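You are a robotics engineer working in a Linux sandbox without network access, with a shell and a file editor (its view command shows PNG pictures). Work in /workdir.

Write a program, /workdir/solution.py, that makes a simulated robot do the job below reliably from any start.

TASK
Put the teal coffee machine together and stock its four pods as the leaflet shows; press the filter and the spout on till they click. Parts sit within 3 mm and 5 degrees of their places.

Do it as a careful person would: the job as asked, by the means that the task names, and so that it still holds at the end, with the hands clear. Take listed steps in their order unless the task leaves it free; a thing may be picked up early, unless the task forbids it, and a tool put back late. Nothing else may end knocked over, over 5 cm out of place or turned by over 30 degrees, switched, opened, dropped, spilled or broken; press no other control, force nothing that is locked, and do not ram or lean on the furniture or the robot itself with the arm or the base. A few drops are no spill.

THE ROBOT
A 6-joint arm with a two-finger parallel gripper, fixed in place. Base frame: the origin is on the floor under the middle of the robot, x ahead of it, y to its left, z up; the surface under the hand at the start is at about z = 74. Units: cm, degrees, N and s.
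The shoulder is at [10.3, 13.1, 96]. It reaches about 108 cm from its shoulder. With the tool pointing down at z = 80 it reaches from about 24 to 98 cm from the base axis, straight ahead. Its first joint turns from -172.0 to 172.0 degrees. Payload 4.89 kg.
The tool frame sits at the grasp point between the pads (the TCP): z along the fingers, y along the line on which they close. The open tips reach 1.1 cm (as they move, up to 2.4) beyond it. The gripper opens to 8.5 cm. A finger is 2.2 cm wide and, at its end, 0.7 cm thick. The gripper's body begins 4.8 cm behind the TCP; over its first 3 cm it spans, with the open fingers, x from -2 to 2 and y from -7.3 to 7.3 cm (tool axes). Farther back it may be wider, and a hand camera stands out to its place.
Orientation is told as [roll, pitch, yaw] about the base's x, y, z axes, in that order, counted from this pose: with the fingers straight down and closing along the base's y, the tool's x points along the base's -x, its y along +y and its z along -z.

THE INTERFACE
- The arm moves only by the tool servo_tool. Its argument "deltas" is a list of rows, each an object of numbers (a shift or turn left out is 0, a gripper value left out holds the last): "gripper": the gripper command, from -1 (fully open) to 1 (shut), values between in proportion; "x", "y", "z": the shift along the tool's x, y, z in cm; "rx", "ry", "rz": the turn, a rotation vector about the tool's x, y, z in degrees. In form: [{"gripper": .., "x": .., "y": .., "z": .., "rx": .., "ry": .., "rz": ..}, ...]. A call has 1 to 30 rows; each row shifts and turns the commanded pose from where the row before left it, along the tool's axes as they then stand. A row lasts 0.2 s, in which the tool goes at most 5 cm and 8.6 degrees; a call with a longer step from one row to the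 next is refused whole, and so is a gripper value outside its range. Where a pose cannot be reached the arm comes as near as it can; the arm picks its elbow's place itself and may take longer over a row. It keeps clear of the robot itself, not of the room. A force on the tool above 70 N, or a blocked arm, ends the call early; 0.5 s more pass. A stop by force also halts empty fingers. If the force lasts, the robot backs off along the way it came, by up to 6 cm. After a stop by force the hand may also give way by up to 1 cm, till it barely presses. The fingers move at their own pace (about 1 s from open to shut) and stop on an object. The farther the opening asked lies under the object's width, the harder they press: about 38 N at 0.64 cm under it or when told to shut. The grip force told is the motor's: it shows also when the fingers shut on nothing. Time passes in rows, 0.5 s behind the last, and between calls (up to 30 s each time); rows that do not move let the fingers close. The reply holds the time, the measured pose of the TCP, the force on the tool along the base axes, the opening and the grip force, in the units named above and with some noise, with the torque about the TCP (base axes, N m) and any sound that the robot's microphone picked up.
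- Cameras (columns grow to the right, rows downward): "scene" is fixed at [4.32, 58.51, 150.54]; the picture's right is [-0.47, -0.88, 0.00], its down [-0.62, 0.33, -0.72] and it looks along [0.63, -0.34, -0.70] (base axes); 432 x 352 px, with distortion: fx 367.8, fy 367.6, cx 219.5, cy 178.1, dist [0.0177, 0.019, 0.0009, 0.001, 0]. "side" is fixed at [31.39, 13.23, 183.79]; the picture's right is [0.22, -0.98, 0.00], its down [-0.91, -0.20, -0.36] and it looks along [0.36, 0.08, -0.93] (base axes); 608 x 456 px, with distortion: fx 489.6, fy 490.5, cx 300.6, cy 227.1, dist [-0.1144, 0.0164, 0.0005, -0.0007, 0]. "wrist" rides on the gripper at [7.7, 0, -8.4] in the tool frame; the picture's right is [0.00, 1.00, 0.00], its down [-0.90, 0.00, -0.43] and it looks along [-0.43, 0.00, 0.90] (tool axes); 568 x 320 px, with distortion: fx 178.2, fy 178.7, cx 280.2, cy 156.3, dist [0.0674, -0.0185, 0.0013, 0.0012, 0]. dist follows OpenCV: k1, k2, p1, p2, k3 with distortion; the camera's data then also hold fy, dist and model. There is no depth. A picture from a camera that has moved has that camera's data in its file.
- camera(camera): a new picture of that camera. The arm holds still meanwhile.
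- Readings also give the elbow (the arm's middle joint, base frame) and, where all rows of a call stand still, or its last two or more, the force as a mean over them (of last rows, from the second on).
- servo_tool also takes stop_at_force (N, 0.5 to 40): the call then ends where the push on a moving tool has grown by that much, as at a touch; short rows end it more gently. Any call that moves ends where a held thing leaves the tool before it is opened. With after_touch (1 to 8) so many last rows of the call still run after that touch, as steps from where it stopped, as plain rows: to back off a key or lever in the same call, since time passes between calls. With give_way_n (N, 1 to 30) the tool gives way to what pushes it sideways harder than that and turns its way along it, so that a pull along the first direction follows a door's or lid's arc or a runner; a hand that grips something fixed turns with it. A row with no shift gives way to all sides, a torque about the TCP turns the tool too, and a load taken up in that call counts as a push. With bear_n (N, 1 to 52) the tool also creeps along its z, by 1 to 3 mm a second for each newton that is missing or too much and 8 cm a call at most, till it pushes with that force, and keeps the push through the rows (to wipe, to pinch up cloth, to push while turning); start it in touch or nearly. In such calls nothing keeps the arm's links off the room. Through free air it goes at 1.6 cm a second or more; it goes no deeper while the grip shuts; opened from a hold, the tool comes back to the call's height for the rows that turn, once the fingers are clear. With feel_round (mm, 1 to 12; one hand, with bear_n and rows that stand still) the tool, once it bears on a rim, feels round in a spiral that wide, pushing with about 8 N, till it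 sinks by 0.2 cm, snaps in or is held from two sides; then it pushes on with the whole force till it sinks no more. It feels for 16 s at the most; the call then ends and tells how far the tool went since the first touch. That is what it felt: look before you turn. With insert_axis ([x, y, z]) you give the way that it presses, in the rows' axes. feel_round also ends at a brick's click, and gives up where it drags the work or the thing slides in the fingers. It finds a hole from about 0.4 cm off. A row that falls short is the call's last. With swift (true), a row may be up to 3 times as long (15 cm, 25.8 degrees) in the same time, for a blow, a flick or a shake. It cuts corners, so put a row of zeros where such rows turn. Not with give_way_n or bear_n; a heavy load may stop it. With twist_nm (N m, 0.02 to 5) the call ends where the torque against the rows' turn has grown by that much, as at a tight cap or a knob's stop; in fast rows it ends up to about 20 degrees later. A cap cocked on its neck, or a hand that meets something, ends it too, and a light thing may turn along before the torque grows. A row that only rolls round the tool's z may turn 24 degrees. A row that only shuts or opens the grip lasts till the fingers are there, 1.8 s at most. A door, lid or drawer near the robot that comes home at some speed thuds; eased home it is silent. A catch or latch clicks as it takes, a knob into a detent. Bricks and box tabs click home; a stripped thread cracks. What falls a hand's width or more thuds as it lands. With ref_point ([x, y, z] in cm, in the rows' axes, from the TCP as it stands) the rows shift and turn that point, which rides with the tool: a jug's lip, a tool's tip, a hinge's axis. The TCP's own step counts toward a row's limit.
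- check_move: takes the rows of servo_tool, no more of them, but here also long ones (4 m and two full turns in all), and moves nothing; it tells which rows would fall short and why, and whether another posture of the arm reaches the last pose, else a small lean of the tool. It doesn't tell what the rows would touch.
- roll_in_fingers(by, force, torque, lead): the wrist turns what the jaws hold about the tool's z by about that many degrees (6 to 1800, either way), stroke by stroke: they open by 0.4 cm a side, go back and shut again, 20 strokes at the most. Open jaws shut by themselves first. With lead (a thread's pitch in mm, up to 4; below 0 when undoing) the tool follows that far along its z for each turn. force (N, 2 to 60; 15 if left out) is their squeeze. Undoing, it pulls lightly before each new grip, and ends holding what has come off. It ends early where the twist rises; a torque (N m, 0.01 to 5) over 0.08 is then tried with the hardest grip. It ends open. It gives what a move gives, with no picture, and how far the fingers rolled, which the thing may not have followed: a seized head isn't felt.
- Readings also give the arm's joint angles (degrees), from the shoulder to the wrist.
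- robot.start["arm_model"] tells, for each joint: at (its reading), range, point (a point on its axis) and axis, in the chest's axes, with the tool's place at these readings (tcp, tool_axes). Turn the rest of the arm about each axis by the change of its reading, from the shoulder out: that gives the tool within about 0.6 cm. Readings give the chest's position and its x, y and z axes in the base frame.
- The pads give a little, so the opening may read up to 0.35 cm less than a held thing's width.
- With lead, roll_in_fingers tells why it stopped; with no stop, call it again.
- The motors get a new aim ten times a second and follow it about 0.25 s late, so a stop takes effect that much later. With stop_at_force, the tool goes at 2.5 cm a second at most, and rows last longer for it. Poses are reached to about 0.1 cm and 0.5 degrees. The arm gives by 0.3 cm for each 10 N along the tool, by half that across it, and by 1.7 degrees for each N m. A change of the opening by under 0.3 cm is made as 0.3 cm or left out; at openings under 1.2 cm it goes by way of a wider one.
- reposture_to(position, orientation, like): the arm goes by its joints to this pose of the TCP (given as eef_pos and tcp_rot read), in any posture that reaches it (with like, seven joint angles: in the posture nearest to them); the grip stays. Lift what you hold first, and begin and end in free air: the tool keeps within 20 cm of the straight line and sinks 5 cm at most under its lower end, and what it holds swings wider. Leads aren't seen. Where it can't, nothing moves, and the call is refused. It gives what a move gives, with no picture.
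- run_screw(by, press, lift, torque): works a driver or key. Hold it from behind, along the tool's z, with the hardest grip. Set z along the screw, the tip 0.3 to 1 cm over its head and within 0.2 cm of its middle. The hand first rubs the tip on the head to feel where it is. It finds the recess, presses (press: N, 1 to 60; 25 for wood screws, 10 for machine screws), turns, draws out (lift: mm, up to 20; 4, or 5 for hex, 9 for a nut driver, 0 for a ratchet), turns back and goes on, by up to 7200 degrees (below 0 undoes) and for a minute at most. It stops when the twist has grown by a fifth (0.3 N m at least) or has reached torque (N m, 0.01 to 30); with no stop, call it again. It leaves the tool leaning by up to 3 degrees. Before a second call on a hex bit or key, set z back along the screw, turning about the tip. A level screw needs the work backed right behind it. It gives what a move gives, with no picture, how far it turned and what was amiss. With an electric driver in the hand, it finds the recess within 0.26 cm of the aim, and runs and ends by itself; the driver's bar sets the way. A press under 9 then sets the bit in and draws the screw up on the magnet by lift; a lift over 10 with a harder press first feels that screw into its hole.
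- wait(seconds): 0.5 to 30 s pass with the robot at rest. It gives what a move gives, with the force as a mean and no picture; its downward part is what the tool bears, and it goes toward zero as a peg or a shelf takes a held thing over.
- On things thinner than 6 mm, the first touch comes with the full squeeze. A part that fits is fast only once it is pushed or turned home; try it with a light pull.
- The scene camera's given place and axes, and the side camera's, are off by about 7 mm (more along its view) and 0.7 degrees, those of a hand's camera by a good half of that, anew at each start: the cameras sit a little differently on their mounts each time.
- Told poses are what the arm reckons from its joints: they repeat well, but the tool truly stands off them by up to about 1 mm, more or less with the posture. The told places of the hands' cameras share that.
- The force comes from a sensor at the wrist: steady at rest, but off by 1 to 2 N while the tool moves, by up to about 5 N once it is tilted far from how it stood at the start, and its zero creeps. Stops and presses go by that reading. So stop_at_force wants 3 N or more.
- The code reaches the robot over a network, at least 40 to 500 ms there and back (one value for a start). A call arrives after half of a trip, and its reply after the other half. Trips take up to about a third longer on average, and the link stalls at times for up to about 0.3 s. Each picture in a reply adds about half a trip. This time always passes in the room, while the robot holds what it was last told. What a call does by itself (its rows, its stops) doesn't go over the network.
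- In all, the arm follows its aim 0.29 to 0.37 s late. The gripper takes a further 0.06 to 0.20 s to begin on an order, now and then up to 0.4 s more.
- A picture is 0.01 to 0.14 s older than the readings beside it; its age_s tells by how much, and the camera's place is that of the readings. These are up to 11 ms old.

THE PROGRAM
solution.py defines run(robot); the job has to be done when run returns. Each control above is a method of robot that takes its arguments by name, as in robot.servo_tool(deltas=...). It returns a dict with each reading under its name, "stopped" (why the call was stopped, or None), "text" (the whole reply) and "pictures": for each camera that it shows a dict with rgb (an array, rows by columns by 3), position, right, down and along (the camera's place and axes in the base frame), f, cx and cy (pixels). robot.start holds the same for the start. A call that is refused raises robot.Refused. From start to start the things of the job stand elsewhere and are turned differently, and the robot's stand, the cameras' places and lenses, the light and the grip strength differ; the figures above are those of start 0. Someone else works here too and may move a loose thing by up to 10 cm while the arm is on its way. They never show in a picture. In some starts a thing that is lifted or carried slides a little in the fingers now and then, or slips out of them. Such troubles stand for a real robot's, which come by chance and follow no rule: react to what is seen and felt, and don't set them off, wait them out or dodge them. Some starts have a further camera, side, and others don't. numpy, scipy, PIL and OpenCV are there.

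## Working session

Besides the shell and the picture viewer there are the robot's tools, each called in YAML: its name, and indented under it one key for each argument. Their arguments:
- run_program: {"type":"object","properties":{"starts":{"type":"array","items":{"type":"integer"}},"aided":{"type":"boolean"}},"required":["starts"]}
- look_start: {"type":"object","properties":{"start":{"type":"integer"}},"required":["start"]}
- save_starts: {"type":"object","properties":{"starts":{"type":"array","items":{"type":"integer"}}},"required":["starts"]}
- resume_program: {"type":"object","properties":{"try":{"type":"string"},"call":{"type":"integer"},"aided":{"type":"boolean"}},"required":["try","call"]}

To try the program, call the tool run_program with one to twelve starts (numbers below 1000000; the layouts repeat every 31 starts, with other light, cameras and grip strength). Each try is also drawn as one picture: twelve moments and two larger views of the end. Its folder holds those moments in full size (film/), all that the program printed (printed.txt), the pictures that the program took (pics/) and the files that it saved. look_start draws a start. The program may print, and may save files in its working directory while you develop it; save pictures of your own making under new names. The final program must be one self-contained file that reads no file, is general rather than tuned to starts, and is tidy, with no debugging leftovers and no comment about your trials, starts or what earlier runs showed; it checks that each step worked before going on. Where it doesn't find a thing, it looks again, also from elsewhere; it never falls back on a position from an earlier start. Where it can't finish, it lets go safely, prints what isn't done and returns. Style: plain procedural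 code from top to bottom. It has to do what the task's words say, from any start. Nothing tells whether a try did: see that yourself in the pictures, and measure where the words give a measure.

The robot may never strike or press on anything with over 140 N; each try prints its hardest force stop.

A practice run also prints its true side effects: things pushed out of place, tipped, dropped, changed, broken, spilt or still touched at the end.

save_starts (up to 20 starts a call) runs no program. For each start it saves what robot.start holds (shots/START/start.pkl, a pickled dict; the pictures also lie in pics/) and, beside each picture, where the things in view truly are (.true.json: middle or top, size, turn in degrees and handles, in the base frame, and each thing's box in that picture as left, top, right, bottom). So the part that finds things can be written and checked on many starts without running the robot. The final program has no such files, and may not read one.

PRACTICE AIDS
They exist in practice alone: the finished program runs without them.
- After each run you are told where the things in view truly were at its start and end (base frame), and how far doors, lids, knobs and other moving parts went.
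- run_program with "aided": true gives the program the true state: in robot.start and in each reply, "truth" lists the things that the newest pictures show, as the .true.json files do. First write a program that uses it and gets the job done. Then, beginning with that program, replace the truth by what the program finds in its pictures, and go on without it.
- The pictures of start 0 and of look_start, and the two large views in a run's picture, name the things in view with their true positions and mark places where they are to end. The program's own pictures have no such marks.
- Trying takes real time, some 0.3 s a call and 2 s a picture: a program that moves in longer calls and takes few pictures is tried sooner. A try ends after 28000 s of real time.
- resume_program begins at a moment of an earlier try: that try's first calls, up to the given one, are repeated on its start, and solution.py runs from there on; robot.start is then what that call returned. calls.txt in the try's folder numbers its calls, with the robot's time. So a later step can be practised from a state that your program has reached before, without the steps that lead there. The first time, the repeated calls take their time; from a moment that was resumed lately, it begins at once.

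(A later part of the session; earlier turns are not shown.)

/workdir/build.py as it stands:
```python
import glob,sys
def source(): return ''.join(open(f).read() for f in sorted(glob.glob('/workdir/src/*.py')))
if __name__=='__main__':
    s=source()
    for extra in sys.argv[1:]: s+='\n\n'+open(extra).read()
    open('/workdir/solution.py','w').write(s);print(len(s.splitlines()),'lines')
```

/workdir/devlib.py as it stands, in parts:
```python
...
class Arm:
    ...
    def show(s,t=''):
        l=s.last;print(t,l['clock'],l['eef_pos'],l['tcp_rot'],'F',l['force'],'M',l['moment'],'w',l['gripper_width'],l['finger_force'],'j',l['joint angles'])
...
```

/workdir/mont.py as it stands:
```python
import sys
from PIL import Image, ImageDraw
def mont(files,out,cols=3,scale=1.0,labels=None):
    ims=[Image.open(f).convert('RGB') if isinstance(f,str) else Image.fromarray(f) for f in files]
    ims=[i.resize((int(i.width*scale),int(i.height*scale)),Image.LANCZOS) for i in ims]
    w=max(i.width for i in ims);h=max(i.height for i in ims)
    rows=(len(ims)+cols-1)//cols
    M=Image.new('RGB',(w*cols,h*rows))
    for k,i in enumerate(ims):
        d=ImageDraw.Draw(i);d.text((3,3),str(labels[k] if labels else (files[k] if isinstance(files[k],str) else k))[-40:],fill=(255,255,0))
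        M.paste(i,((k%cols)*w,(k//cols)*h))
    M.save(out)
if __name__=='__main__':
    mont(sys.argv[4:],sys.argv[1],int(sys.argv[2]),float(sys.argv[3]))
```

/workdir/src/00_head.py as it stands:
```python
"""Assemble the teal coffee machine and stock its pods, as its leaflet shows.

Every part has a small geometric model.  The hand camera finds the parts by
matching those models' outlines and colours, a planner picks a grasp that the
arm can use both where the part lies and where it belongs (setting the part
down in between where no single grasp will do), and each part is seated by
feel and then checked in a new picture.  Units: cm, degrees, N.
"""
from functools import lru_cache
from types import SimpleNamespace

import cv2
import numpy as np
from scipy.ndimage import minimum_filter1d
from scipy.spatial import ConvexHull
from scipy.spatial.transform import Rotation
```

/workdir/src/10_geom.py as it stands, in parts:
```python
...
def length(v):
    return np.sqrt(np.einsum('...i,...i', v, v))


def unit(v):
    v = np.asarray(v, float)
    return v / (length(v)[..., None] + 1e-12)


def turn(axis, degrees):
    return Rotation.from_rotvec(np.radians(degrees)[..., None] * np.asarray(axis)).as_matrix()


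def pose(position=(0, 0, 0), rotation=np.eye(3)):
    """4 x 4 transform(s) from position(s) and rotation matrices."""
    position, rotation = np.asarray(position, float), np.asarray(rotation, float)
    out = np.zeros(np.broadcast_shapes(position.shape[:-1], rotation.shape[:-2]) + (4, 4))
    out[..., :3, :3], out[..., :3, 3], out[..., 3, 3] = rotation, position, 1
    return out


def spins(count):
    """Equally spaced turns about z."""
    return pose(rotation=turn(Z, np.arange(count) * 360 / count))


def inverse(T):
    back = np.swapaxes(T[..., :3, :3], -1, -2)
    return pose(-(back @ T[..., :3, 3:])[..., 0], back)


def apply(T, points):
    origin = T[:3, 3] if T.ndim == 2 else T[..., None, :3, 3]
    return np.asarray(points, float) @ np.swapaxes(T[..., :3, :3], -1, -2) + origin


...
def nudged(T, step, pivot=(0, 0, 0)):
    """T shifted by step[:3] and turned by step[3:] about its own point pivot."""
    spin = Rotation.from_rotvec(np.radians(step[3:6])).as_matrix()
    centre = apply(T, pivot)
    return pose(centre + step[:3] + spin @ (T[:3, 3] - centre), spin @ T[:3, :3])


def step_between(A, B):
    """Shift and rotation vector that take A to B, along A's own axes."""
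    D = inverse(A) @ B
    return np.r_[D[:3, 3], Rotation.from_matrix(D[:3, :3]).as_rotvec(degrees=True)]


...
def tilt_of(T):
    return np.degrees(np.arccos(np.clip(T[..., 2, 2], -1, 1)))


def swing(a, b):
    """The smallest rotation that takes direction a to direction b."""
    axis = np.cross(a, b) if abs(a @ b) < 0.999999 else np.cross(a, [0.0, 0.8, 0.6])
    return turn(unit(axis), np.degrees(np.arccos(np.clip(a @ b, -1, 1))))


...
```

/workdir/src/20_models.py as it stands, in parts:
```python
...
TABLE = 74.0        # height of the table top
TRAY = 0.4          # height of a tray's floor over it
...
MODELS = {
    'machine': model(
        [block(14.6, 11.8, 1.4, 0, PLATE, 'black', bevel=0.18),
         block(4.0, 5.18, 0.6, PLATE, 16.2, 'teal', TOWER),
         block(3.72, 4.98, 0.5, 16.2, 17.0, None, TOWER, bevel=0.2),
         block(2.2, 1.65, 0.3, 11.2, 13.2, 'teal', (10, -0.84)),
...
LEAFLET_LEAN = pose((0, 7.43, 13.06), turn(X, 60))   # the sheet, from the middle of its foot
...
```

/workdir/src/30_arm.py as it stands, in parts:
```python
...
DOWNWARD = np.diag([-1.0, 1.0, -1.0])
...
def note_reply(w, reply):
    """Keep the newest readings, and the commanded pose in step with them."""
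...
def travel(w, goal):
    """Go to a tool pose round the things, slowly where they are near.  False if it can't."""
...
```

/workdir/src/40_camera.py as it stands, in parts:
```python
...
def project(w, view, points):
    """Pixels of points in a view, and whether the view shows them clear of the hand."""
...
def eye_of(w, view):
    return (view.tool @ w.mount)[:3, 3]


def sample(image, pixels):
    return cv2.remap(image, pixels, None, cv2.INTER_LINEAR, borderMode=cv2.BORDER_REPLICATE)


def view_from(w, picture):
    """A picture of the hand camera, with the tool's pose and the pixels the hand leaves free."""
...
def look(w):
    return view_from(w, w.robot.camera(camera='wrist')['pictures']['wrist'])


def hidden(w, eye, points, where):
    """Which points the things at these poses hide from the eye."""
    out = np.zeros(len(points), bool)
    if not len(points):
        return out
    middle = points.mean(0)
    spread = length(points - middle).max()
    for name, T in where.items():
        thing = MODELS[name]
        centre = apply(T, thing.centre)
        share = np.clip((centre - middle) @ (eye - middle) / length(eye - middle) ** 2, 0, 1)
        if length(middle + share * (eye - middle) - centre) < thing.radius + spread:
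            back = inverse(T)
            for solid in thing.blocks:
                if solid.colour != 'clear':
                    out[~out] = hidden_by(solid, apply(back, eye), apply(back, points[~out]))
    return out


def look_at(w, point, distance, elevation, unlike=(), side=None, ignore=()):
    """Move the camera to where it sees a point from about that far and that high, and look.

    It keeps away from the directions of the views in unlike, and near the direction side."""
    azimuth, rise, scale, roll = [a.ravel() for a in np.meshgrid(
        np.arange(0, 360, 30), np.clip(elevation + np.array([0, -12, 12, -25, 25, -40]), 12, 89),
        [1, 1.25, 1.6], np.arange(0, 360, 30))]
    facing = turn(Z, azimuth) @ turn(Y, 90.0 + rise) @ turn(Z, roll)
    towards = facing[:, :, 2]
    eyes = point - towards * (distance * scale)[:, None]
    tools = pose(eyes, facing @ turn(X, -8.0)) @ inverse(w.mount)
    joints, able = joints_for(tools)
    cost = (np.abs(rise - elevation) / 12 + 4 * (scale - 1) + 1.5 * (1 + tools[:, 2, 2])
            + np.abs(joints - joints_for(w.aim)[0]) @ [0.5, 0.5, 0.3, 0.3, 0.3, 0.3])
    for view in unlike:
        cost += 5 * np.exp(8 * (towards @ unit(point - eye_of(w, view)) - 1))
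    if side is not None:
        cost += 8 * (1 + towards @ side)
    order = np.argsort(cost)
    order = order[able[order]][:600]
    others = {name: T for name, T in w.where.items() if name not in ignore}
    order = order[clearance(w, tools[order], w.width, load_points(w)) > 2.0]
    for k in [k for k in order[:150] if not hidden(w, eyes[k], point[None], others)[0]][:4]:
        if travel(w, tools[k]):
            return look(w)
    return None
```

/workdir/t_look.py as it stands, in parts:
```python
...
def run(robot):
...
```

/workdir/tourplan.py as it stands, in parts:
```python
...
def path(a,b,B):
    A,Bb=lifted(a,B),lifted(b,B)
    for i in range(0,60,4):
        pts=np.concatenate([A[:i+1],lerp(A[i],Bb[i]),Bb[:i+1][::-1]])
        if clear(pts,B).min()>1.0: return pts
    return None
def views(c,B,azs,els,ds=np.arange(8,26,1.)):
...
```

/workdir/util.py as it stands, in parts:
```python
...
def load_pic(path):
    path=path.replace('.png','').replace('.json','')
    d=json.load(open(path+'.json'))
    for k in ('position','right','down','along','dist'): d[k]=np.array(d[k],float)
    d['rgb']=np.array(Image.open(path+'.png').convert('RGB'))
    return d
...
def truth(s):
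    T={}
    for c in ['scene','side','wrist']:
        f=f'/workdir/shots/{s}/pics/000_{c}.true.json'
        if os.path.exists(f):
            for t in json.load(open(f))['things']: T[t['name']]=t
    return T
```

```bash
cd /workdir && cat > dev.py <<'E'
import pickle,sys,time,glob,json,os
sys.path.insert(0,'/workdir')
from build import source
exec(compile(source(),'prog','exec'))
from mont import mont
import util
NAMES={'teal coffee machine':'machine','drip tray':'drip tray','red float':'float','cup grid':'cup grid','grey pod box':'pod box','grey box lid':'box lid','frother jug':'jug','frother whisk':'whisk','round frother lid':'round lid','clear water tank':'tank','black tank lid':'tank lid','brew unit':'brew unit','teal machine hood':'hood','gold coffee pod':'gold pod','purple coffee pod':'purple pod','green coffee pod':'green pod'}
def true_where(s):
    return {NAMES[k]:pose([*t['centre'][:2],t['foot_top_z'][0]],turn(Z,t['yaw'])) for k,t in util.truth(s%31).items()}
def load_views(path):
    mount,log=pickle.load(open(path,'rb'))
    w=SimpleNamespace(mount=mount,mount_doubt=.5,where={},held=None,floor=TABLE+TRAY)
    V=[]
    for p,w.tool,w.width in log: V.append(view_from(w,p))
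    w.aim=w.tool
    return w,V
def rgb(v,mask=True):
    im=v.image.clip(0,255).astype(np.uint8).copy()
    if mask:
        c,_=cv2.findContours(v.free.astype(np.uint8),cv2.RETR_LIST,cv2.CHAIN_APPROX_NONE);cv2.drawContours(im,c,-1,(0,255,0),1)
    return im
E
python3 - <<'E'
exec(open('/workdir/dev.py').read())
ims=[]
for r in ('008_start0','008_start6'):
    w,V=load_views(f'/workdir/runs/{r}/look.pkl');ims+=[rgb(v) for v in V]
mont(ims,'/workdir/v/a.png',3)
class R:
    def servo_tool(s,deltas,**k):
        print(len(deltas));return dict(eef_pos=w.aim[:3,3],tcp_rot=Rotation.from_matrix(w.aim[:3,:3]@DOWNWARD).as_euler('xyz',degrees=True),gripper_width=8.5,stopped=None)
w.robot=R();look=lambda w:1
import cProfile
cProfile.run("look_at(w,np.array([70,0,74.]),40,75)",'/tmp/prof')
import pstats;pstats.Stats('/tmp/prof').sort_stats('cumtime').print_stats(10)
t=time.time();load_views(f'/workdir/runs/{r}/look.pkl');print(time.time()-t)
E
cat runs/008_start0/calls.txt
```

```text
17
Thu Dec 24 11:20:55 2026    /tmp/prof

         43257 function calls (43239 primitive calls) in 0.034 seconds

   Ordered by: cumulative time
   List reduced from 225 to 10 due to restriction <10>

   ncalls  tottime  percall  cumtime  percall filename:lineno(function)
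        1    0.000    0.000    0.034    0.034 {built-in method builtins.exec}
        1    0.000    0.000    0.034    0.034 <string>:1(<module>)
        1    0.001    0.001    0.034    0.034 prog:597(look_at)
        1    0.000    0.000    0.024    0.024 prog:510(travel)
        1    0.000    0.000    0.021    0.021 prog:482(plan_path)
       93    0.004    0.000    0.016    0.000 prog:320(joints_for)
        4    0.001    0.000    0.016    0.004 prog:460(way_up)
        6    0.001    0.000    0.009    0.002 prog:383(clearance)


0.030190706253051758
1 4.5 s servo_tool
2 4.8 s camera
3 11.8 s servo_tool
4 13.4 s servo_tool
5 13.7 s camera
6 20.6 s servo_tool
7 22.3 s servo_tool
8 22.5 s camera
```

View /workdir/v/a.png

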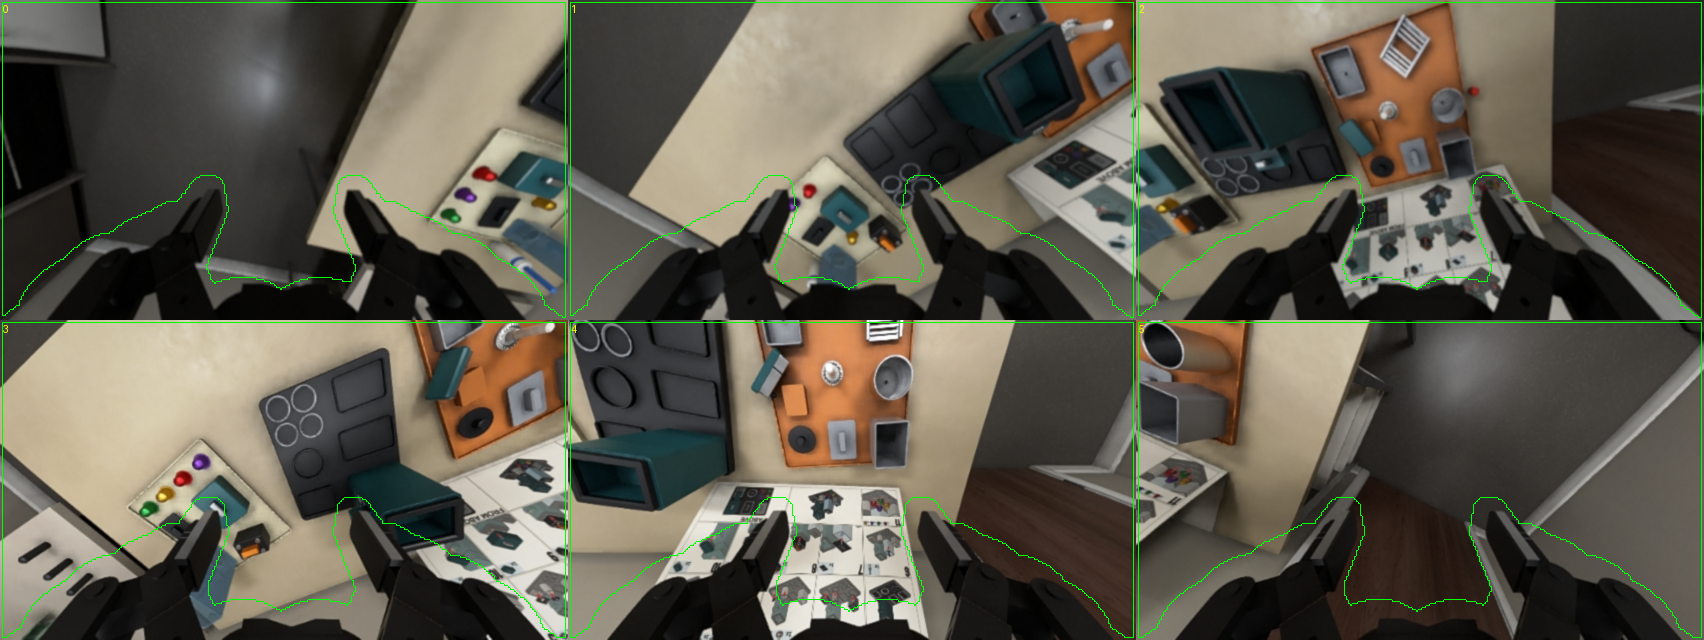

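```bash
cd /workdir && cat >> dev.py <<'E'
def shot_view(s,c):
    p=util.load_pic(f'/workdir/shots/{s}/pics/000_{c}')
    T=pose(p['position'],Rotation.from_matrix(np.array([p['right'],p['down'],p['along']]).T).as_matrix())
    w=SimpleNamespace(mount=np.eye(4),tool=T,width=8.5,mount_doubt=.5,where={},held=None,floor=TABLE+TRAY)
    if c=='wrist':
        w.mount=pose([7.68,0,-8.46],np.array([[0,1,0],[-.9028,0,-.4301],[-.4301,0,.9028]]).T);w.tool=T@inverse(w.mount)
        return w,view_from(w,p)
    w.mount=pose([0,0,100]);w.tool=T@inverse(w.mount)
    return w,view_from(w,p)
SHOTS=sorted(int(os.path.basename(d)) for d in glob.glob('/workdir/shots/*'))
E
python3 - <<'E'
exec(open('/workdir/dev.py').read())
import collections
D=collections.defaultdict(list)
for s in SHOTS:
    W=true_where(s)
    for c in ('wrist','side'):
        w,v=shot_view(s,c);eye=eye_of(w,v)
        tp=apply(W['machine'],np.array([[x,y,0] for x in np.linspace(-25,25,11) for y in np.linspace(-25,25,11) if max(abs(x),abs(y))>16]))
        uv,ok=project(w,v,tp);px=sample(v.image,uv[None])[0][ok]
        h=cv2.cvtColor(px[None]/255,cv2.COLOR_RGB2HSV)[0];k=(h[:,1]<.45)&(h[:,2]>.35)
        if k.sum()<10: continue
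        tab=np.median(px[k],0);D['table'].append(np.r_[tab,tab])
        for n,T in W.items():
            sk=MODELS[n].skin;P=apply(T,sk.at);N=sk.normal@T[:3,:3].T
            uv,ok=project(w,v,P);ok&=((unit(eye-P)*N).sum(1)>.5)&~hidden(w,eye,P,W)
            px=sample(v.image,uv[None])[0]
            for col in set(sk.colour)-{''}:
                k=ok&(sk.colour==col)
                if k.sum()>8 and (c=='wrist' or 'pod'==n[-3:] or n=='tank'): D[n+':'+col].append(np.r_[np.median(px[k],0),tab])
for k,a in sorted(D.items()):
    a=np.array(a,np.float32);h=cv2.cvtColor(a[None,:,:3]/255,cv2.COLOR_RGB2HSV)[0]
    b=(a[:,:3]/a[:,3:]*[.72,.66,.55]).astype(np.float32);g=cv2.cvtColor(b[None],cv2.COLOR_RGB2HSV)[0]
    f=lambda h:' '.join('%s[%s]'%(n,' '.join('%.2f'%x if i else '%3.0f'%x for x in np.percentile((h[:,i]+60)%360-60 if i==0 else h[:,i],[3,50,97]))) for i,n in enumerate('HSV'))
    print('%-18s%3d'%(k,len(a)),f(h),'| wb',f(g))
E
```

```text
box lid:grey       36 H[-25  31 292] S[0.02 0.06 0.18] V[0.38 0.48 0.67] | wb H[-48   6 252] S[0.02 0.04 0.15] V[0.36 0.44 0.62]
brew unit:black    29 H[ 20  34 179] S[0.12 0.24 0.57] V[0.07 0.14 0.29] | wb H[ 23  37 140] S[0.06 0.25 0.54] V[0.06 0.13 0.25]
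brew unit:orange   19 H[ 19  24  35] S[0.60 0.78 0.88] V[0.21 0.48 0.88] | wb H[ 18  27  35] S[0.61 0.77 0.88] V[0.18 0.44 0.89]
cup grid:steel     35 H[  5  18  29] S[0.08 0.25 0.53] V[0.33 0.50 0.79] | wb H[ -7  19  31] S[0.07 0.24 0.50] V[0.35 0.46 0.74]
drip tray:grey     51 H[-46  26 276] S[0.01 0.09 0.37] V[0.28 0.42 0.57] | wb H[-36  25 266] S[0.01 0.05 0.31] V[0.30 0.40 0.56]
float:red          33 H[  5  11  35] S[0.36 0.75 0.83] V[0.37 0.65 0.93] | wb H[  6  11  35] S[0.41 0.76 0.85] V[0.34 0.63 0.83]
gold pod:gold      79 H[ 36  40  47] S[0.33 0.68 0.82] V[0.43 0.61 0.81] | wb H[ 35  41  48] S[0.38 0.67 0.81] V[0.49 0.65 0.83]
green pod:green    77 H[ 52 116 133] S[0.22 0.52 0.62] V[0.30 0.41 0.62] | wb H[ 63 118 131] S[0.23 0.51 0.60] V[0.29 0.44 0.66]
hood:steel         24 H[ 52 183 200] S[0.06 0.16 0.51] V[0.24 0.33 0.48] | wb H[ 94 178 194] S[0.03 0.15 0.48] V[0.21 0.33 0.49]
hood:teal          35 H[162 184 191] S[0.27 0.49 0.57] V[0.27 0.32 0.44] | wb H[168 184 188] S[0.29 0.51 0.54] V[0.26 0.32 0.42]
jug:steel          37 H[-33  22 249] S[0.02 0.53 0.71] V[0.27 0.40 0.52] | wb H[-15  23  75] S[0.03 0.54 0.70] V[0.26 0.39 0.55]
machine:black      51 H[-45 150 281] S[0.02 0.06 0.22] V[0.10 0.15 0.23] | wb H[-20 225 275] S[0.01 0.04 0.13] V[0.10 0.14 0.21]
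machine:teal       30 H[145 180 191] S[0.28 0.50 0.64] V[0.10 0.17 0.28] | wb H[154 179 188] S[0.28 0.52 0.61] V[0.10 0.17 0.24]
pod box:grey       34 H[-41  23 257] S[0.02 0.09 0.28] V[0.19 0.27 0.43] | wb H[-42  12 213] S[0.03 0.07 0.23] V[0.19 0.26 0.41]
purple pod:purple  77 H[-55 278 297] S[0.14 0.44 0.58] V[0.29 0.43 0.67] | wb H[-54 278 294] S[0.17 0.45 0.57] V[0.31 0.47 0.70]
round lid:black    38 H[ -8  20 218] S[0.06 0.20 0.41] V[0.11 0.14 0.19] | wb H[  4  20  33] S[0.05 0.18 0.46] V[0.11 0.13 0.19]
table             102 H[ 30  38  58] S[0.09 0.23 0.35] V[0.56 0.70 0.90] | wb H[ 39  39  39] S[0.24 0.24 0.24] V[0.72 0.72 0.72]
tank lid:black     31 H[-16  32 247] S[0.02 0.06 0.26] V[0.11 0.15 0.23] | wb H[-20  33 253] S[0.01 0.05 0.18] V[0.11 0.14 0.22]
tank:clear         84 H[ 49 190 207] S[0.05 0.15 0.34] V[0.31 0.38 0.50] | wb H[ 88 181 205] S[0.04 0.12 0.32] V[0.33 0.40 0.48]
whisk:steel        38 H[  9  23 230] S[0.03 0.18 0.44] V[0.51 0.64 0.83] | wb H[ 11  22  39] S[0.10 0.17 0.48] V[0.49 0.62 0.79]
whisk:white        36 H[ 17  25  35] S[0.04 0.26 0.43] V[0.53 0.68 0.97] | wb H[ 18  25  33] S[0.09 0.24 0.41] V[0.52 0.68 0.94]
```

```bash
cd /workdir && cat > src/50_vision.py <<'E'

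# ---------------------------------------------------------------- seeing the things

COLOURS = {   # ranges of hue (degrees, from -30), saturation and value
    'black': (-30, 330, 0, 1, 0, 0.33), 'grey': (-30, 330, 0, 0.27, 0.14, 0.8),
    'white': (-30, 330, 0, 0.42, 0.42, 1), 'red': (-30, 14, 0.45, 1, 0.2, 1),
    'orange': (14, 40, 0.5, 1, 0.15, 1), 'gold': (31, 60, 0.42, 1, 0.25, 1),
    'green': (80, 155, 0.3, 1, 0.12, 1), 'teal': (155, 203, 0.2, 1, 0.05, 0.7),
    'clear': (110, 235, 0.04, 0.65, 0.2, 1), 'blue': (200, 240, 0.35, 1, 0.15, 1),
    'purple': (250, 320, 0.25, 1, 0.12, 1), 'table': (10, 70, 0.06, 0.9, 0.36, 1)}


def has_colour(rgb, colour):
    hue, saturation, value = cv2.split(cv2.cvtColor(rgb.clip(0, 255) / 255, cv2.COLOR_RGB2HSV))
    channels = ((hue + 30) % 360 - 30, saturation, value)
    limits = COLOURS[colour]
    return np.all([(c >= low) & (c <= high)
                   for c, low, high in zip(channels, limits[::2], limits[1::2])], 0)


def unhidden(w, view, name, T, points):
    """Pixels of a thing's points, and which of them the view shows."""
    pixels, shown = project(w, view, points)
    shown[shown] = ~hidden(w, eye_of(w, view), points[shown], {**w.where, name: T})
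    return pixels, shown


def edge_profiles(w, view, name, T, reach):
    """The picture's contrast across each visible piece of a thing's outline, in half pixels."""
    edges, camera = MODELS[name].edges, view.tool @ w.mount
    sight = apply(inverse(T), camera[:3, 3]) - edges.at
    chosen = np.nonzero((sight * edges.first).sum(1) * (sight * edges.second).sum(1) < 0)[0]
    points = apply(T, edges.at[chosen])
    pixels, shown = unhidden(w, view, name, T, points)
    chosen, points, pixels = chosen[shown], points[shown], pixels[shown]
    if len(chosen) < 4:
        return None
    tangent = project(w, view, points + 0.1 * edges.along[chosen] @ T[:3, :3].T)[0] - pixels
    weight = np.minimum(10 * length(tangent) * edges.length[chosen], 4)
    tangent = unit(tangent)
    normal = tangent[:, ::-1] * [1, -1]
    local = apply(inverse(camera), points)
    slope = np.c_[normal, -(normal * local[:, :2]).sum(1) / local[:, 2]] * view.lens[0, 0] / local[:, 2:]
    across = np.arange(-reach - 0.5, reach + 0.6, 0.5)[:, None] * normal[:, None] + pixels[:, None]
    strips = [cv2.remap(view.image, (across + k * tangent[:, None]).astype(np.float32), None,
                        cv2.INTER_CUBIC, borderMode=cv2.BORDER_REPLICATE) for k in (-1, 0, 1)]
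    strip = sum(strips) / 3
    contrast = length(strip[:, 2:] - strip[:, :-2])
    lengthwise = length(strips[2] - strips[0])[:, 1:-1] / 2
    crest = contrast / (maximum_filter1d(contrast, 7, axis=1) + 1e-6)
    return SimpleNamespace(points=points, slope=slope @ camera[:3, :3].T, weight=weight, contrast=contrast,
                           ridge=crest ** 3 * ((contrast - lengthwise - 1) / (contrast + 4)).clip(0))


def outline_in(w, views, name, T, reach):
    """The edge profiles of all views together, or None where none shows the thing."""
    parts = [vars(p) for p in (edge_profiles(w, view, name, T, reach) for view in views) if p]
    return parts and SimpleNamespace(**{k: np.concatenate([p[k] for p in parts]) for k in parts[0]})


def nearest_edges(seen):
    """For each profile, how many pixels off its edge lies and how far it is to be trusted."""
    offsets = (np.arange(seen.ridge.shape[1]) - seen.ridge.shape[1] // 2) / 2
    peak = (seen.ridge * np.exp(-offsets ** 2 / 8))[:, 1:-1].argmax(1) + 1
    rows = np.arange(len(peak))
    a, b, c = [seen.contrast[rows, peak + k] for k in (-1, 0, 1)]
    offset = offsets[peak] + 0.25 * np.clip((c - a) / np.maximum(2 * b - a - c, 1e-3), -2, 2)
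    return offset, seen.weight * seen.ridge[rows, peak] / (1 + (offset / 0.8) ** 2)


def levers(seen, centre):
    """Pixels by which each edge moves for a cm of shift and a degree of turn about a centre."""
    return np.c_[seen.slope, np.radians(np.cross(seen.points - centre, seen.slope))]


def refine(w, views, name, T, spread, frame=np.eye(3), pivot=None):
    """Fit a thing's outline to the views.  spread: the doubt in shift and turn along frame."""
    pivot = MODELS[name].centre if pivot is None else pivot
    scale = np.kron(np.eye(2), frame) * np.asarray(spread, float)
    seen = outline_in(w, views, name, T, 1)
    if not seen:
        return T
    reach = int(np.clip(2.5 * length(levers(seen, apply(T, pivot)) @ scale).max(), 3, 30))
    seen = outline_in(w, views, name, T, reach)
    effect = (2 * levers(seen, apply(T, pivot)) @ scale).astype(np.float32)
    random, best = np.random.default_rng(0), np.zeros(6)
    for width in (1.2, 0.5, 0.2):
        ridge = gaussian_filter1d(seen.ridge, 0.5 + 0.15 * reach * width, axis=1)
        trials = best + width * random.normal(size=(500, 6)) * (np.arange(500) > 0)[:, None]
        columns = (effect @ trials.T + 2 * reach + 0.5).astype(int).clip(0, 4 * reach)
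        votes = seen.weight @ np.take_along_axis(ridge, columns, 1) / seen.weight.sum()
        best = trials[(votes - 0.003 * (trials ** 2).sum(1)).argmax()]
    for _ in range(3):
        fitted = nudged(T, scale @ best, pivot)
        seen = outline_in(w, views, name, fitted, 3)
        if not seen:
            return T
        offset, trust = nearest_edges(seen)
        effect = levers(seen, apply(fitted, pivot)) @ scale
        weighted = 0.25 * effect.T * trust
        best = best + np.linalg.solve(weighted @ effect + np.eye(6), weighted @ offset - best)
    return nudged(T, scale @ best, pivot)


def likeness(w, views, name, T):
    """How well the views bear out a thing at a pose: 0 to 1, and how many pixels of outline show."""
    seen = outline_in(w, views, name, T, 3)
    if not seen:
        return 0.0, 0.0
    edges = np.average(seen.ridge[:, 5:8].max(1), weights=seen.weight)
    skin, right = MODELS[name].skin, [np.ones(1)]
    points, normals = apply(T, skin.at), skin.normal @ T[:3, :3].T
    for view in views:
        pixels, shown = unhidden(w, view, name, T, points)
        shown &= (unit(eye_of(w, view) - points) * normals).sum(1) > 0.4
        for colour in set(skin.colour[shown]) & set(COLOURS):
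            right.append(has_colour(sample(view.image, pixels[None, shown & (skin.colour == colour)]), colour)[0])
    return edges * min(1.0, 0.2 + np.concatenate(right).mean()), seen.weight.sum()


@lru_cache(None)
def resting_poses(name):
    """The ways a thing can rest on a level surface at z = 0, the most upright first."""
    thing = MODELS[name]
    if name == 'leaflet':
        return [LEAFLET_LEAN]
    hull = ConvexHull(thing.corners)
    found = []
    for plane in sorted(np.unique(hull.equations.round(4), axis=0).tolist(), key=lambda p: p[2]):
        down = unit(plane[:3])
        T = pose(-plane[3] * Z, swing(down, -Z))
        corners = apply(T, thing.corners)
        feet = corners[corners[:, 2] < 0.06, :2] - apply(T, thing.balance)[:2]
        steady = ConvexHull(feet, qhull_options='QJ').equations[:, 2].max() < -0.05
        alike = [(spins(thing.turns)[:, :3, :3] @ -other[2, :3] @ down).max() > 0.97 for other in found]
        if steady and not any(alike):
            found.append(T)
    return found


@lru_cache(None)
def top_view(name, index):
    """Edge points with their heading, and coloured points, of a resting thing from above."""
    thing, T = MODELS[name], resting_poses(name)[index]
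    edges, skin, up = thing.edges, thing.skin, T[2, :3]
    first, second = edges.first @ up, edges.second @ up
    rim = (np.maximum(first, second) > 0.15) & (np.minimum(first, second) <= 0.15)
    rim &= (np.abs(edges.along @ up) < 0.9) & ~hidden(500 * Z, apply(T, edges.at), {name: T})
    total = np.cumsum(edges.length * rim)
    count = int(min(10 + 12 * thing.radius, 200))
    chosen = np.searchsorted(total, (np.arange(count) + 0.5) * total[-1] / count)
    along = edges.along[chosen] @ T[:3, :3].T
    top = (skin.normal @ up > 0.4) & np.isin(skin.colour, list(COLOURS))
    top = np.nonzero(top & ~hidden(500 * Z, apply(T, skin.at), {name: T}))[0]
    top = top[::len(top) // 24 + 1]
    return (apply(T, edges.at[chosen]), np.degrees(np.arctan2(along[:, 1], along[:, 0])),
            apply(T, skin.at[top]), skin.colour[top])


def flat_pictures(w, views, centre, half, cell, height):
    """The views laid on a level square round centre, each with the trust due to its cells."""
    steps = np.arange(-half, half + 1) * cell
    grid = np.stack(np.broadcast_arrays(centre[0] + steps, centre[1] + steps[:, None], height), -1)
    images, trusts = [], []
    for view in views:
        pixels, shown = project(w, view, grid)
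        sight = eye_of(w, view) - grid
        images.append(sample(view.image, pixels))
        trusts.append(shown * sight[..., 2].clip(0) ** 4 / length(sight) ** 6)
    trusts = np.array(trusts, np.float32)
    return images, trusts / (trusts.sum(0) + 1e-9)


def edge_field(image):
    """Edge strength and direction as complex numbers whose angle is twice the edge's heading."""
    gx, gy = cv2.Sobel(image, -1, 1, 0, scale=1 / 8), cv2.Sobel(image, -1, 0, 1, scale=1 / 8)
    field = (gy * gy - gx * gx).sum(-1) - 2j * (gx * gy).sum(-1)
    return field / (np.abs(field) + 8 * np.sqrt(np.abs(field)) + 16)


def candidates(w, views, names, centre, radius, fallen=False, floor=TABLE + TRAY / 2):
    """Likely poses of things resting within radius of centre: (score, name, pose), best first."""
    size = max(MODELS[name].radius for name in names)
    cell = max(0.3, size / 30)
    inner, border = int(radius / cell), int(1.5 * size / cell) + 2

    @lru_cache(None)
    def level(k):
        images, trusts = flat_pictures(w, views, centre, inner + border, cell, floor + 2 * cell * k)
        return images, trusts, sum(edge_field(image) * t for image, t in zip(images, trusts))

    @lru_cache(None)
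    def layer(k, cue):
        images, trusts, field = level(k)
        if cue in COLOURS:
            return sum(has_colour(image, cue) * t for image, t in zip(images, trusts))
        facing = (field * np.exp(-2j * np.radians(15 * cue))).real.astype(np.float32)
        return cv2.GaussianBlur(facing, (0, 0), 0.6)

    def mean_over(points, cues):
        total = np.zeros((2 * inner + 1, 2 * inner + 1), np.float32)
        for (x, y, k), cue in zip(np.rint(points / [cell, cell, 2 * cell]).astype(int).tolist(), cues):
            total += layer(k, cue)[border + y:border + y + len(total), border + x:border + x + len(total)]
        return total / len(points)

    found = []
    for name in names:
        thing = MODELS[name]
        for index, rest in enumerate(resting_poses(name)[:None if fallen else 1]):
            points, headings, spots, colours = top_view(name, index)
            period = 360 / thing.turns if abs(rest[2, 2]) > 0.999 else 360
            yaws = np.arange(0, period, 15 if period == 15 else min(130 * cell / thing.radius, 15))
            scores = []
            for yaw, spin in zip(yaws, turn(Z, yaws)):
                score = mean_over(points @ spin.T, (np.rint((headings + yaw) / 15).astype(int) % 12).tolist())
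                if len(spots):
                    score *= 0.2 + 0.8 * mean_over(spots @ spin.T, colours)
                scores.append(score)
            score, best_yaw = np.max(scores, 0), yaws[np.argmax(scores, 0)]
            for _ in range(3):
                y, x = np.unravel_index(score.argmax(), score.shape)
                at = [centre[0] + (x - inner) * cell, centre[1] + (y - inner) * cell, floor]
                found.append((score[y, x], name, pose(at, turn(Z, best_yaw[y, x])) @ rest))
                cv2.circle(score, (int(x), int(y)), 6, -1, -1)
    return sorted(found, key=lambda item: -item[0])
E
sed -i 's/from scipy.ndimage import minimum_filter1d/from scipy.ndimage import gaussian_filter1d, maximum_filter1d, minimum_filter1d/' src/00_head.py
sed -i 's/def hidden(w, eye, points, where)/def hidden(eye, points, where)/; s/not hidden(w, eyes/not hidden(eyes/' src/40_camera.py; sed -i 's/~hidden(w, eye_of/~hidden(eye_of/' src/50_vision.py
cat >> dev.py <<'E'
def draw(w,v,where,im=None,scale=1,col=(255,255,0)):
    im=cv2.resize(rgb(v,False),None,fx=scale,fy=scale,interpolation=cv2.INTER_CUBIC) if im is None else im
    for n,T in where.items():
        p=edge_profiles(w,v,n,T,1)
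        if p is None: continue
        for u in (project(w,v,p.points)[0]+.5)*scale-.5: cv2.circle(im,tuple(int(q*16) for q in u),9,col,-1,cv2.LINE_AA,4)
    return im
def yaw_of(T): return np.degrees(np.arctan2(T[1,0],T[0,0]))
E
python3 - <<'E'
exec(open('/workdir/dev.py').read())
for n in MODELS: print(n,[(round(float(tilt_of(T))),round(T[2,3],2)) for T in resting_poses(n)],len(MODELS[n].edges.at))
L={};ims=[]
for s in range(31):
    w,v=shot_view(s,'side');t=time.time()
    c=candidates(w,[v],['leaflet'],[65,10],70)
    T=refine(w,[v],'leaflet',c[0][2],[1.5,1.5,.3,.5,.5,2]);F=T@inverse(LEAFLET_LEAN);L[s]=T
    m=candidates(w,[v],['machine'],[65,0],55);M=true_where(s)['machine']
    print(s,[round(float(x[0]),2) for x in c],F[:3,3].round(1),round(yaw_of(F)),np.round(likeness(w,[v],'leaflet',T),2),'| machine',[round(float(x[0]),2) for x in m],step_between(M,m[0][2]).round(0)[[0,1,5]],'in leaf frame',(inverse(F)@M)[:2,3].round(),round(time.time()-t,1))
    if s<12: ims.append(draw(w,v,{'leaflet':T,'machine':m[0][2]}))
pickle.dump(L,open('/workdir/leaflets.pkl','wb'));mont(ims,'/workdir/v/a.png',4,.7)
E
```

```text
machine [(0, np.float64(-0.0)), (92, np.float64(14.67)), (93, np.float64(11.88)), (117, np.float64(17.1)), (129, np.float64(10.43)), (145, np.float64(10.13))] 2138
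leaflet [(60, np.float64(13.06))] 328
jug [(0, np.float64(-0.0)), (90, np.float64(2.89)), (180, np.float64(7.5))] 896
pod box [(0, np.float64(-0.0)), (90, np.float64(2.8)), (90, np.float64(4.0)), (180, np.float64(8.0))] 614
drip tray [(0, np.float64(-0.0)), (90, np.float64(2.9)), (90, np.float64(3.8)), (180, np.float64(2.2))] 358
whisk [(0, np.float64(-0.0)), (103, np.float64(1.95)), (180, np.float64(6.2))] 960
float [(0, np.float64(-0.0)), (90, np.float64(0.8)), (180, np.float64(2.8))] 384
round lid [(0, np.float64(-0.0)), (90, np.float64(2.89)), (146, np.float64(2.37)), (180, np.float64(2.4))] 704
box lid [(0, np.float64(-0.0)), (90, np.float64(2.8)), (90, np.float64(4.0)), (149, np.float64(2.22)), (180, np.float64(2.3))] 650
cup grid [(0, np.float64(-0.0)), (90, np.float64(2.88)), (90, np.float64(3.8)), (180, np.float64(1.7))] 1440
tank [(0, np.float64(-0.0)), (90, np.float64(2.9)), (90, np.float64(4.7)), (180, np.float64(14.0))] 916
filter [(0, np.float64(0.0)), (90, np.float64(1.59)), (180, np.float64(12.7))] 1472
tank lid [(0, np.float64(-0.0)), (150, np.float64(2.24)), (180, np.float64(2.3))] 696
brew unit [(0, np.float64(-0.0)), (90, np.float64(2.53)), (90, np.float64(3.74)), (135, np.float64(5.18)), (137, np.float64(6.08)), (180, np.float64(6.6))] 806
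hood [(0, np.float64(-0.0)), (90, np.float64(4.0)), (90, np.float64(5.2)), (157, np.float64(4.89)), (180, np.float64(5.1))] 694
spout [(10, np.float64(0.69)), (63, np.float64(3.08)), (76, np.float64(1.36)), (76, np.float64(1.36)), (78, np.float64(3.37)), (86, np.float64(3.68)), (180, np.float64(2.8))] 714
red pod [(0, np.float64(-0.0)), (106, np.float64(1.81)), (135, np.float64(2.51)), (180, np.float64(2.78))] 544
green pod [(0, np.float64(-0.0)), (106, np.float64(1.81)), (135, np.float64(2.51)), (180, np.float64(2.78))] 544
purple pod [(0, np.float64(-0.0)), (106, np.float64(1.81)), (135, np.float64(2.51)), (180, np.float64(2.78))] 544
gold pod [(0, np.float64(-0.0)), (106, np.float64(1.81)), (135, np.float64(2.51)), (180, np.float64(2.78))] 544
0 [0.47, 0.37, 0.36] [64.9 50.9 74.9] -44 [  0.82 570.64] | machine [0.39, 0.23, 0.18] [0. 0. 0.] in leaf frame [ 29. -20.] 0.4
1 [0.43, 0.32, 0.31] [68.5 46.8 73.8] -45 [  0.8  537.66] | machine [0.36, 0.15, 0.15] [-1. -1.  1.] in leaf frame [ 23. -21.] 0.4
2 [0.55, 0.4, 0.35] [66.  58.1 74.5] -45 [  0.77 546.38] | machine [0.39, 0.23, 0.15] [-0. -1.  0.] in leaf frame [ 30. -20.] 0.4
3 [0.57, 0.37, 0.37] [61.9 62.1 74.9] -45 [  0.91 551.12] | machine [0.26, 0.13, 0.13] [ 0.  0. -1.] in leaf frame [ 26. -22.] 0.4
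4 [0.46, 0.32, 0.31] [66.3 53.5 74.4] -46 [  0.87 561.64] | machine [0.27, 0.18, 0.14] [-1. -0. -2.] in leaf frame [ 26. -19.] 0.4
5 [0.51, 0.37, 0.35] [71.8 59.8 75.1] -45 [  0.92 562.77] | machine [0.39, 0.19, 0.17] [0. 0. 2.] in leaf frame [ 25. -16.] 0.4
6 [0.36, 0.32, 0.31] [101.3 -47.9  73.9] -90 [  0.56 489.35] | machine [0.38, 0.18, 0.14] [-1.  1. -3.] in leaf frame [-13. -43.] 0.4
7 [0.58, 0.41, 0.36] [33.1 -3.9 74.4] 121 [  0.46 431.14] | machine [0.2, 0.16, 0.15] [-0. -1. -2.] in leaf frame [-42.  -4.] 0.4
8 [0.54, 0.39, 0.38] [72.3 58.3 74.1] -45 [  0.91 526.54] | machine [0.23, 0.16, 0.14] [-0. -0. -1.] in leaf frame [ 24. -29.] 0.4
9 [0.35, 0.32, 0.32] [121.7 -31.6  74.1] 45 [  0.55 381.4 ] | machine [0.41, 0.17, 0.17] [-0. -0. -1.] in leaf frame [ 0. 64.] 0.4
10 [0.51, 0.36, 0.32] [65.4 59.8 74.7] -44 [  0.68 545.94] | machine [0.44, 0.17, 0.17] [0. 0. 0.] in leaf frame [ 24. -23.] 0.4
11 [0.54, 0.35, 0.33] [78.4 -0.  74.3] -91 [  0.91 571.05] | machine [0.16, 0.12, 0.1] [ 0.  0. -1.] in leaf frame [ 31. -19.] 0.4
12 [0.5, 0.31, 0.31] [66.6 50.7 75. ] -44 [  0.84 574.26] | machine [0.39, 0.15, 0.14] [ 0. -1.  1.] in leaf frame [ 23. -22.] 0.4
13 [0.59, 0.41, 0.36] [ 76.8 -13.7  74.4] -92 [  0.9  541.22] | machine [0.43, 0.16, 0.15] [-1. -0. -1.] in leaf frame [ 26. -20.] 0.4
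14 [0.48, 0.29, 0.29] [65.8 59.3 74.7] -43 [  0.76 515.46] | machine [0.47, 0.16, 0.15] [0. 1. 1.] in leaf frame [ 25. -15.] 0.4
15 [0.52, 0.36, 0.35] [67.  48.5 74.4] -44 [  0.76 557.61] | machine [0.3, 0.19, 0.13] [ 1. -0. -3.] in leaf frame [ 26. -18.] 0.4
16 [0.49, 0.35, 0.34] [64.4 59.9 74.8] -47 [  0.88 497.72] | machine [0.41, 0.16, 0.15] [1. 0. 2.] in leaf frame [ 27. -22.] 0.4
17 [0.6, 0.34, 0.34] [61.2 56.9 74.8] -45 [  0.93 567.06] | machine [0.38, 0.19, 0.17] [ 1. -1. -1.] in leaf frame [ 26. -25.] 0.4
18 [0.35, 0.33, 0.31] [95.2 63.6 74. ] -41 [2.8000e-01 5.0326e+02] | machine [0.25, 0.15, 0.15] [ 0. -1. -1.] in leaf frame [ 12. -54.] 0.4
19 [0.35, 0.34, 0.32] [88.4 79.  74.1] -45 [3.1000e-01 4.9807e+02] | machine [0.41, 0.18, 0.14] [-0. -0.  1.] in leaf frame [ 21. -46.] 0.4
20 [0.54, 0.39, 0.36] [66.1 57.7 73.9] -45 [  0.78 512.95] | machine [0.36, 0.15, 0.14] [-0.  0. -0.] in leaf frame [ 23. -19.] 0.4
21 [0.51, 0.37, 0.3] [61.2 62.6 74.7] -47 [  0.88 575.38] | machine [0.4, 0.18, 0.16] [-1. -1. -1.] in leaf frame [ 30. -19.] 0.4
22 [0.57, 0.39, 0.36] [71.9 58.8 74.4] -44 [  0.91 529.95] | machine [0.24, 0.15, 0.13] [ 0.  0. -1.] in leaf frame [ 25. -17.] 0.4
23 [0.52, 0.41, 0.36] [65.1 51.5 74.9] -44 [  0.87 557.85] | machine [0.45, 0.19, 0.16] [ 0.  0. -2.] in leaf frame [ 24. -18.] 0.4
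24 [0.47, 0.44, 0.3] [14.6 30.6 74. ] -177 [  0.59 324.94] | machine [0.48, 0.19, 0.17] [ 1. -0.  2.] in leaf frame [-46.  45.] 0.4
25 [0.45, 0.32, 0.31] [66.1 58.8 74.1] -46 [  0.73 524.57] | machine [0.42, 0.22, 0.19] [-0.  0. -1.] in leaf frame [ 24. -18.] 0.4
26 [0.5, 0.36, 0.34] [62.5 57.6 74.4] -45 [  0.74 567.98] | machine [0.45, 0.19, 0.18] [-1.  1.  1.] in leaf frame [ 25. -21.] 0.4
27 [0.47, 0.35, 0.32] [77.6 -6.3 74.3] -90 [  0.79 568.28] | machine [0.12, 0.11, 0.11] [ -6.  -4. -85.] in leaf frame [ 30. -23.] 0.4
28 [0.28, 0.28, 0.26] [121.9 -59.5  74.7] -89 [3.7000e-01 3.8194e+02] | machine [0.4, 0.18, 0.17] [-0. -0.  3.] in leaf frame [-20. -67.] 0.4
29 [0.55, 0.35, 0.33] [64.8 53.  75.2] -46 [  0.91 576.43] | machine [0.36, 0.16, 0.15] [ 0. -0.  0.] in leaf frame [ 26. -22.] 0.4
30 [0.43, 0.36, 0.34] [65.3 58.5 74. ] -47 [  0.76 570.75] | machine [0.27, 0.17, 0.15] [ 0. -0.  1.] in leaf frame [ 25. -16.] 0.4
```

```bash
cd /workdir && python3 - <<'E'
exec(open('/workdir/dev.py').read())
L=pickle.load(open('/workdir/leaflets.pkl','rb'))
import matplotlib
E
python3 - <<'E'
exec(open('/workdir/dev.py').read())
L=pickle.load(open('/workdir/leaflets.pkl','rb'))
im=np.full((500,900,3),255,np.uint8)
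for s in range(31):
    W=true_where(s)
    if s in (6,7,9,18,19,24,28):
        y=-90 if s in (6,7,24,28) else -45
        F=pose(W['machine'][:3,3],turn(Z,y))@pose([-25,21,.4]);L[s]=F@LEAFLET_LEAN
    F=L[s]@inverse(LEAFLET_LEAN);F=pose(W['machine'][:3,3],F[:3,:3])
    for n,T in W.items():
        p=(inverse(F)@T)[:2,3];cv2.circle(im,(int(450+p[0]*7),int(250-p[1]*7)),3,(255,0,0) if n=='tank' else (0,0,0),-1)
for x in range(-60,61,10): cv2.line(im,(450+x*7,0),(450+x*7,500),(200,200,200));cv2.line(im,(0,250+x*7),(900,250+x*7),(200,200,200))
pickle.dump(L,open('/workdir/leaflets.pkl','wb'));mont([im],'/workdir/v/a.png',1)
E
python3 - <<'E'
s=open('/workdir/src/40_camera.py').read()
s=s.replace("unlike=(), side=None, ignore=()):","unlike=(), side=None, wrist=None, ignore=()):")
s=s.replace("""    It keeps away from the directions of the views in unlike, and near the direction side.\"\"\"""","""    It keeps away from the directions of the views in unlike, near the direction side and
    near the wrist angle wrist.\"\"\"""")
s=s.replace("""    order = np.argsort(cost)
""","""    if wrist is not None:
        cost += 2 * np.abs(joints[:, 5] - np.radians(wrist))
    order = np.argsort(cost)
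""")
open('/workdir/src/40_camera.py','w').write(s)
E
```

```text
Traceback (most recent call last):
  File "<stdin>", line 3, in <module>
ModuleNotFoundError: No module named 'matplotlib'
```

View /workdir/v/a.png

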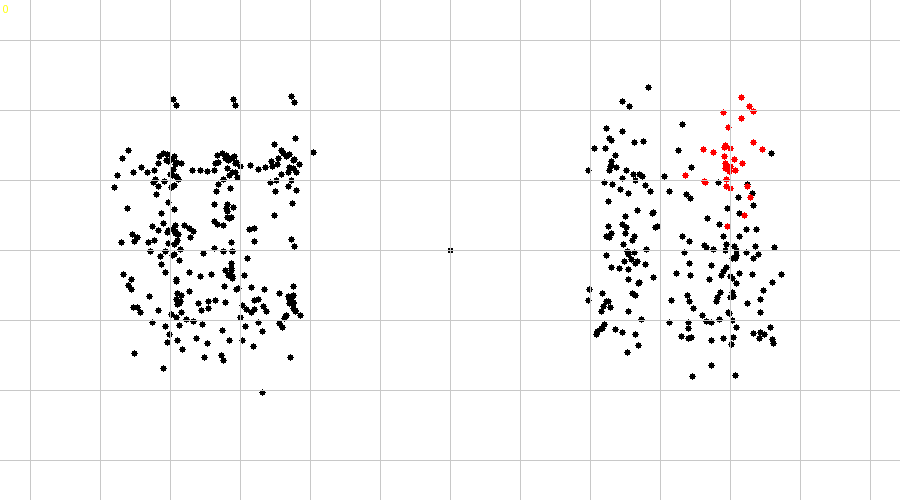

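```bash
cd /workdir && cat > t_look.py <<'E'
import pickle,time,os,sys
_vf=view_from;LOG=[]
def view_from(w,p):
    LOG.append((p,w.tool,w.width));return _vf(w,p)
def run(robot):
    s=int(os.getcwd().split('start')[-1])%31
    L,M=pickle.load(open('/workdir/given.pkl','rb'))[s]
    w = SimpleNamespace(robot=robot, aim=None, where={}, held=None, floor=TABLE + 27, mount_doubt=0.5)
    note_reply(w, robot.start)
    p = robot.start['pictures']['wrist']
    w.mount = inverse(w.tool) @ pose(p['position'], Rotation.from_matrix(np.array([p['right'], p['down'], p['along']]).T).as_matrix())
    view_from(w,p)
    for b in (-38,0,38):
        T=pose(turn(Z,b)@[52,0,TABLE+36],turn(Z,b)@turn(Y,-20)@DOWNWARD)
        assert travel(w,T);look(w)
    w.where={'leaflet':L,'machine':M};w.floor=TABLE+15
    F=pose(M[:3,3],(L@inverse(LEAFLET_LEAN))[:3,:3])
    for x,y in ((-40,-8),(-40,10),(-26,10),(-26,-8)):
        assert look_at(w,apply(F,[x,y,0]),29,85)
    V=[]
    for wr,el in ((-110,60),(0,85),(110,60),(0,40)):
        V.append(look_at(w,apply(M,[0,0,4]),26,el,unlike=V,wrist=wr));assert V[-1]
    for x,y in ((26,-8),(26,10),(40,10),(40,-8)):
        assert look_at(w,apply(F,[x,y,0]),29,85)
    pickle.dump((w.mount,LOG),open('look.pkl','wb'))
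E
python3 - <<'E'
exec(open('/workdir/dev.py').read())
L=pickle.load(open('/workdir/leaflets.pkl','rb'))
pickle.dump({s:(L[s],true_where(s)['machine']) for s in L},open('/workdir/given.pkl','wb'))
E
python3 build.py t_look.py
```

```text
877 lines
```

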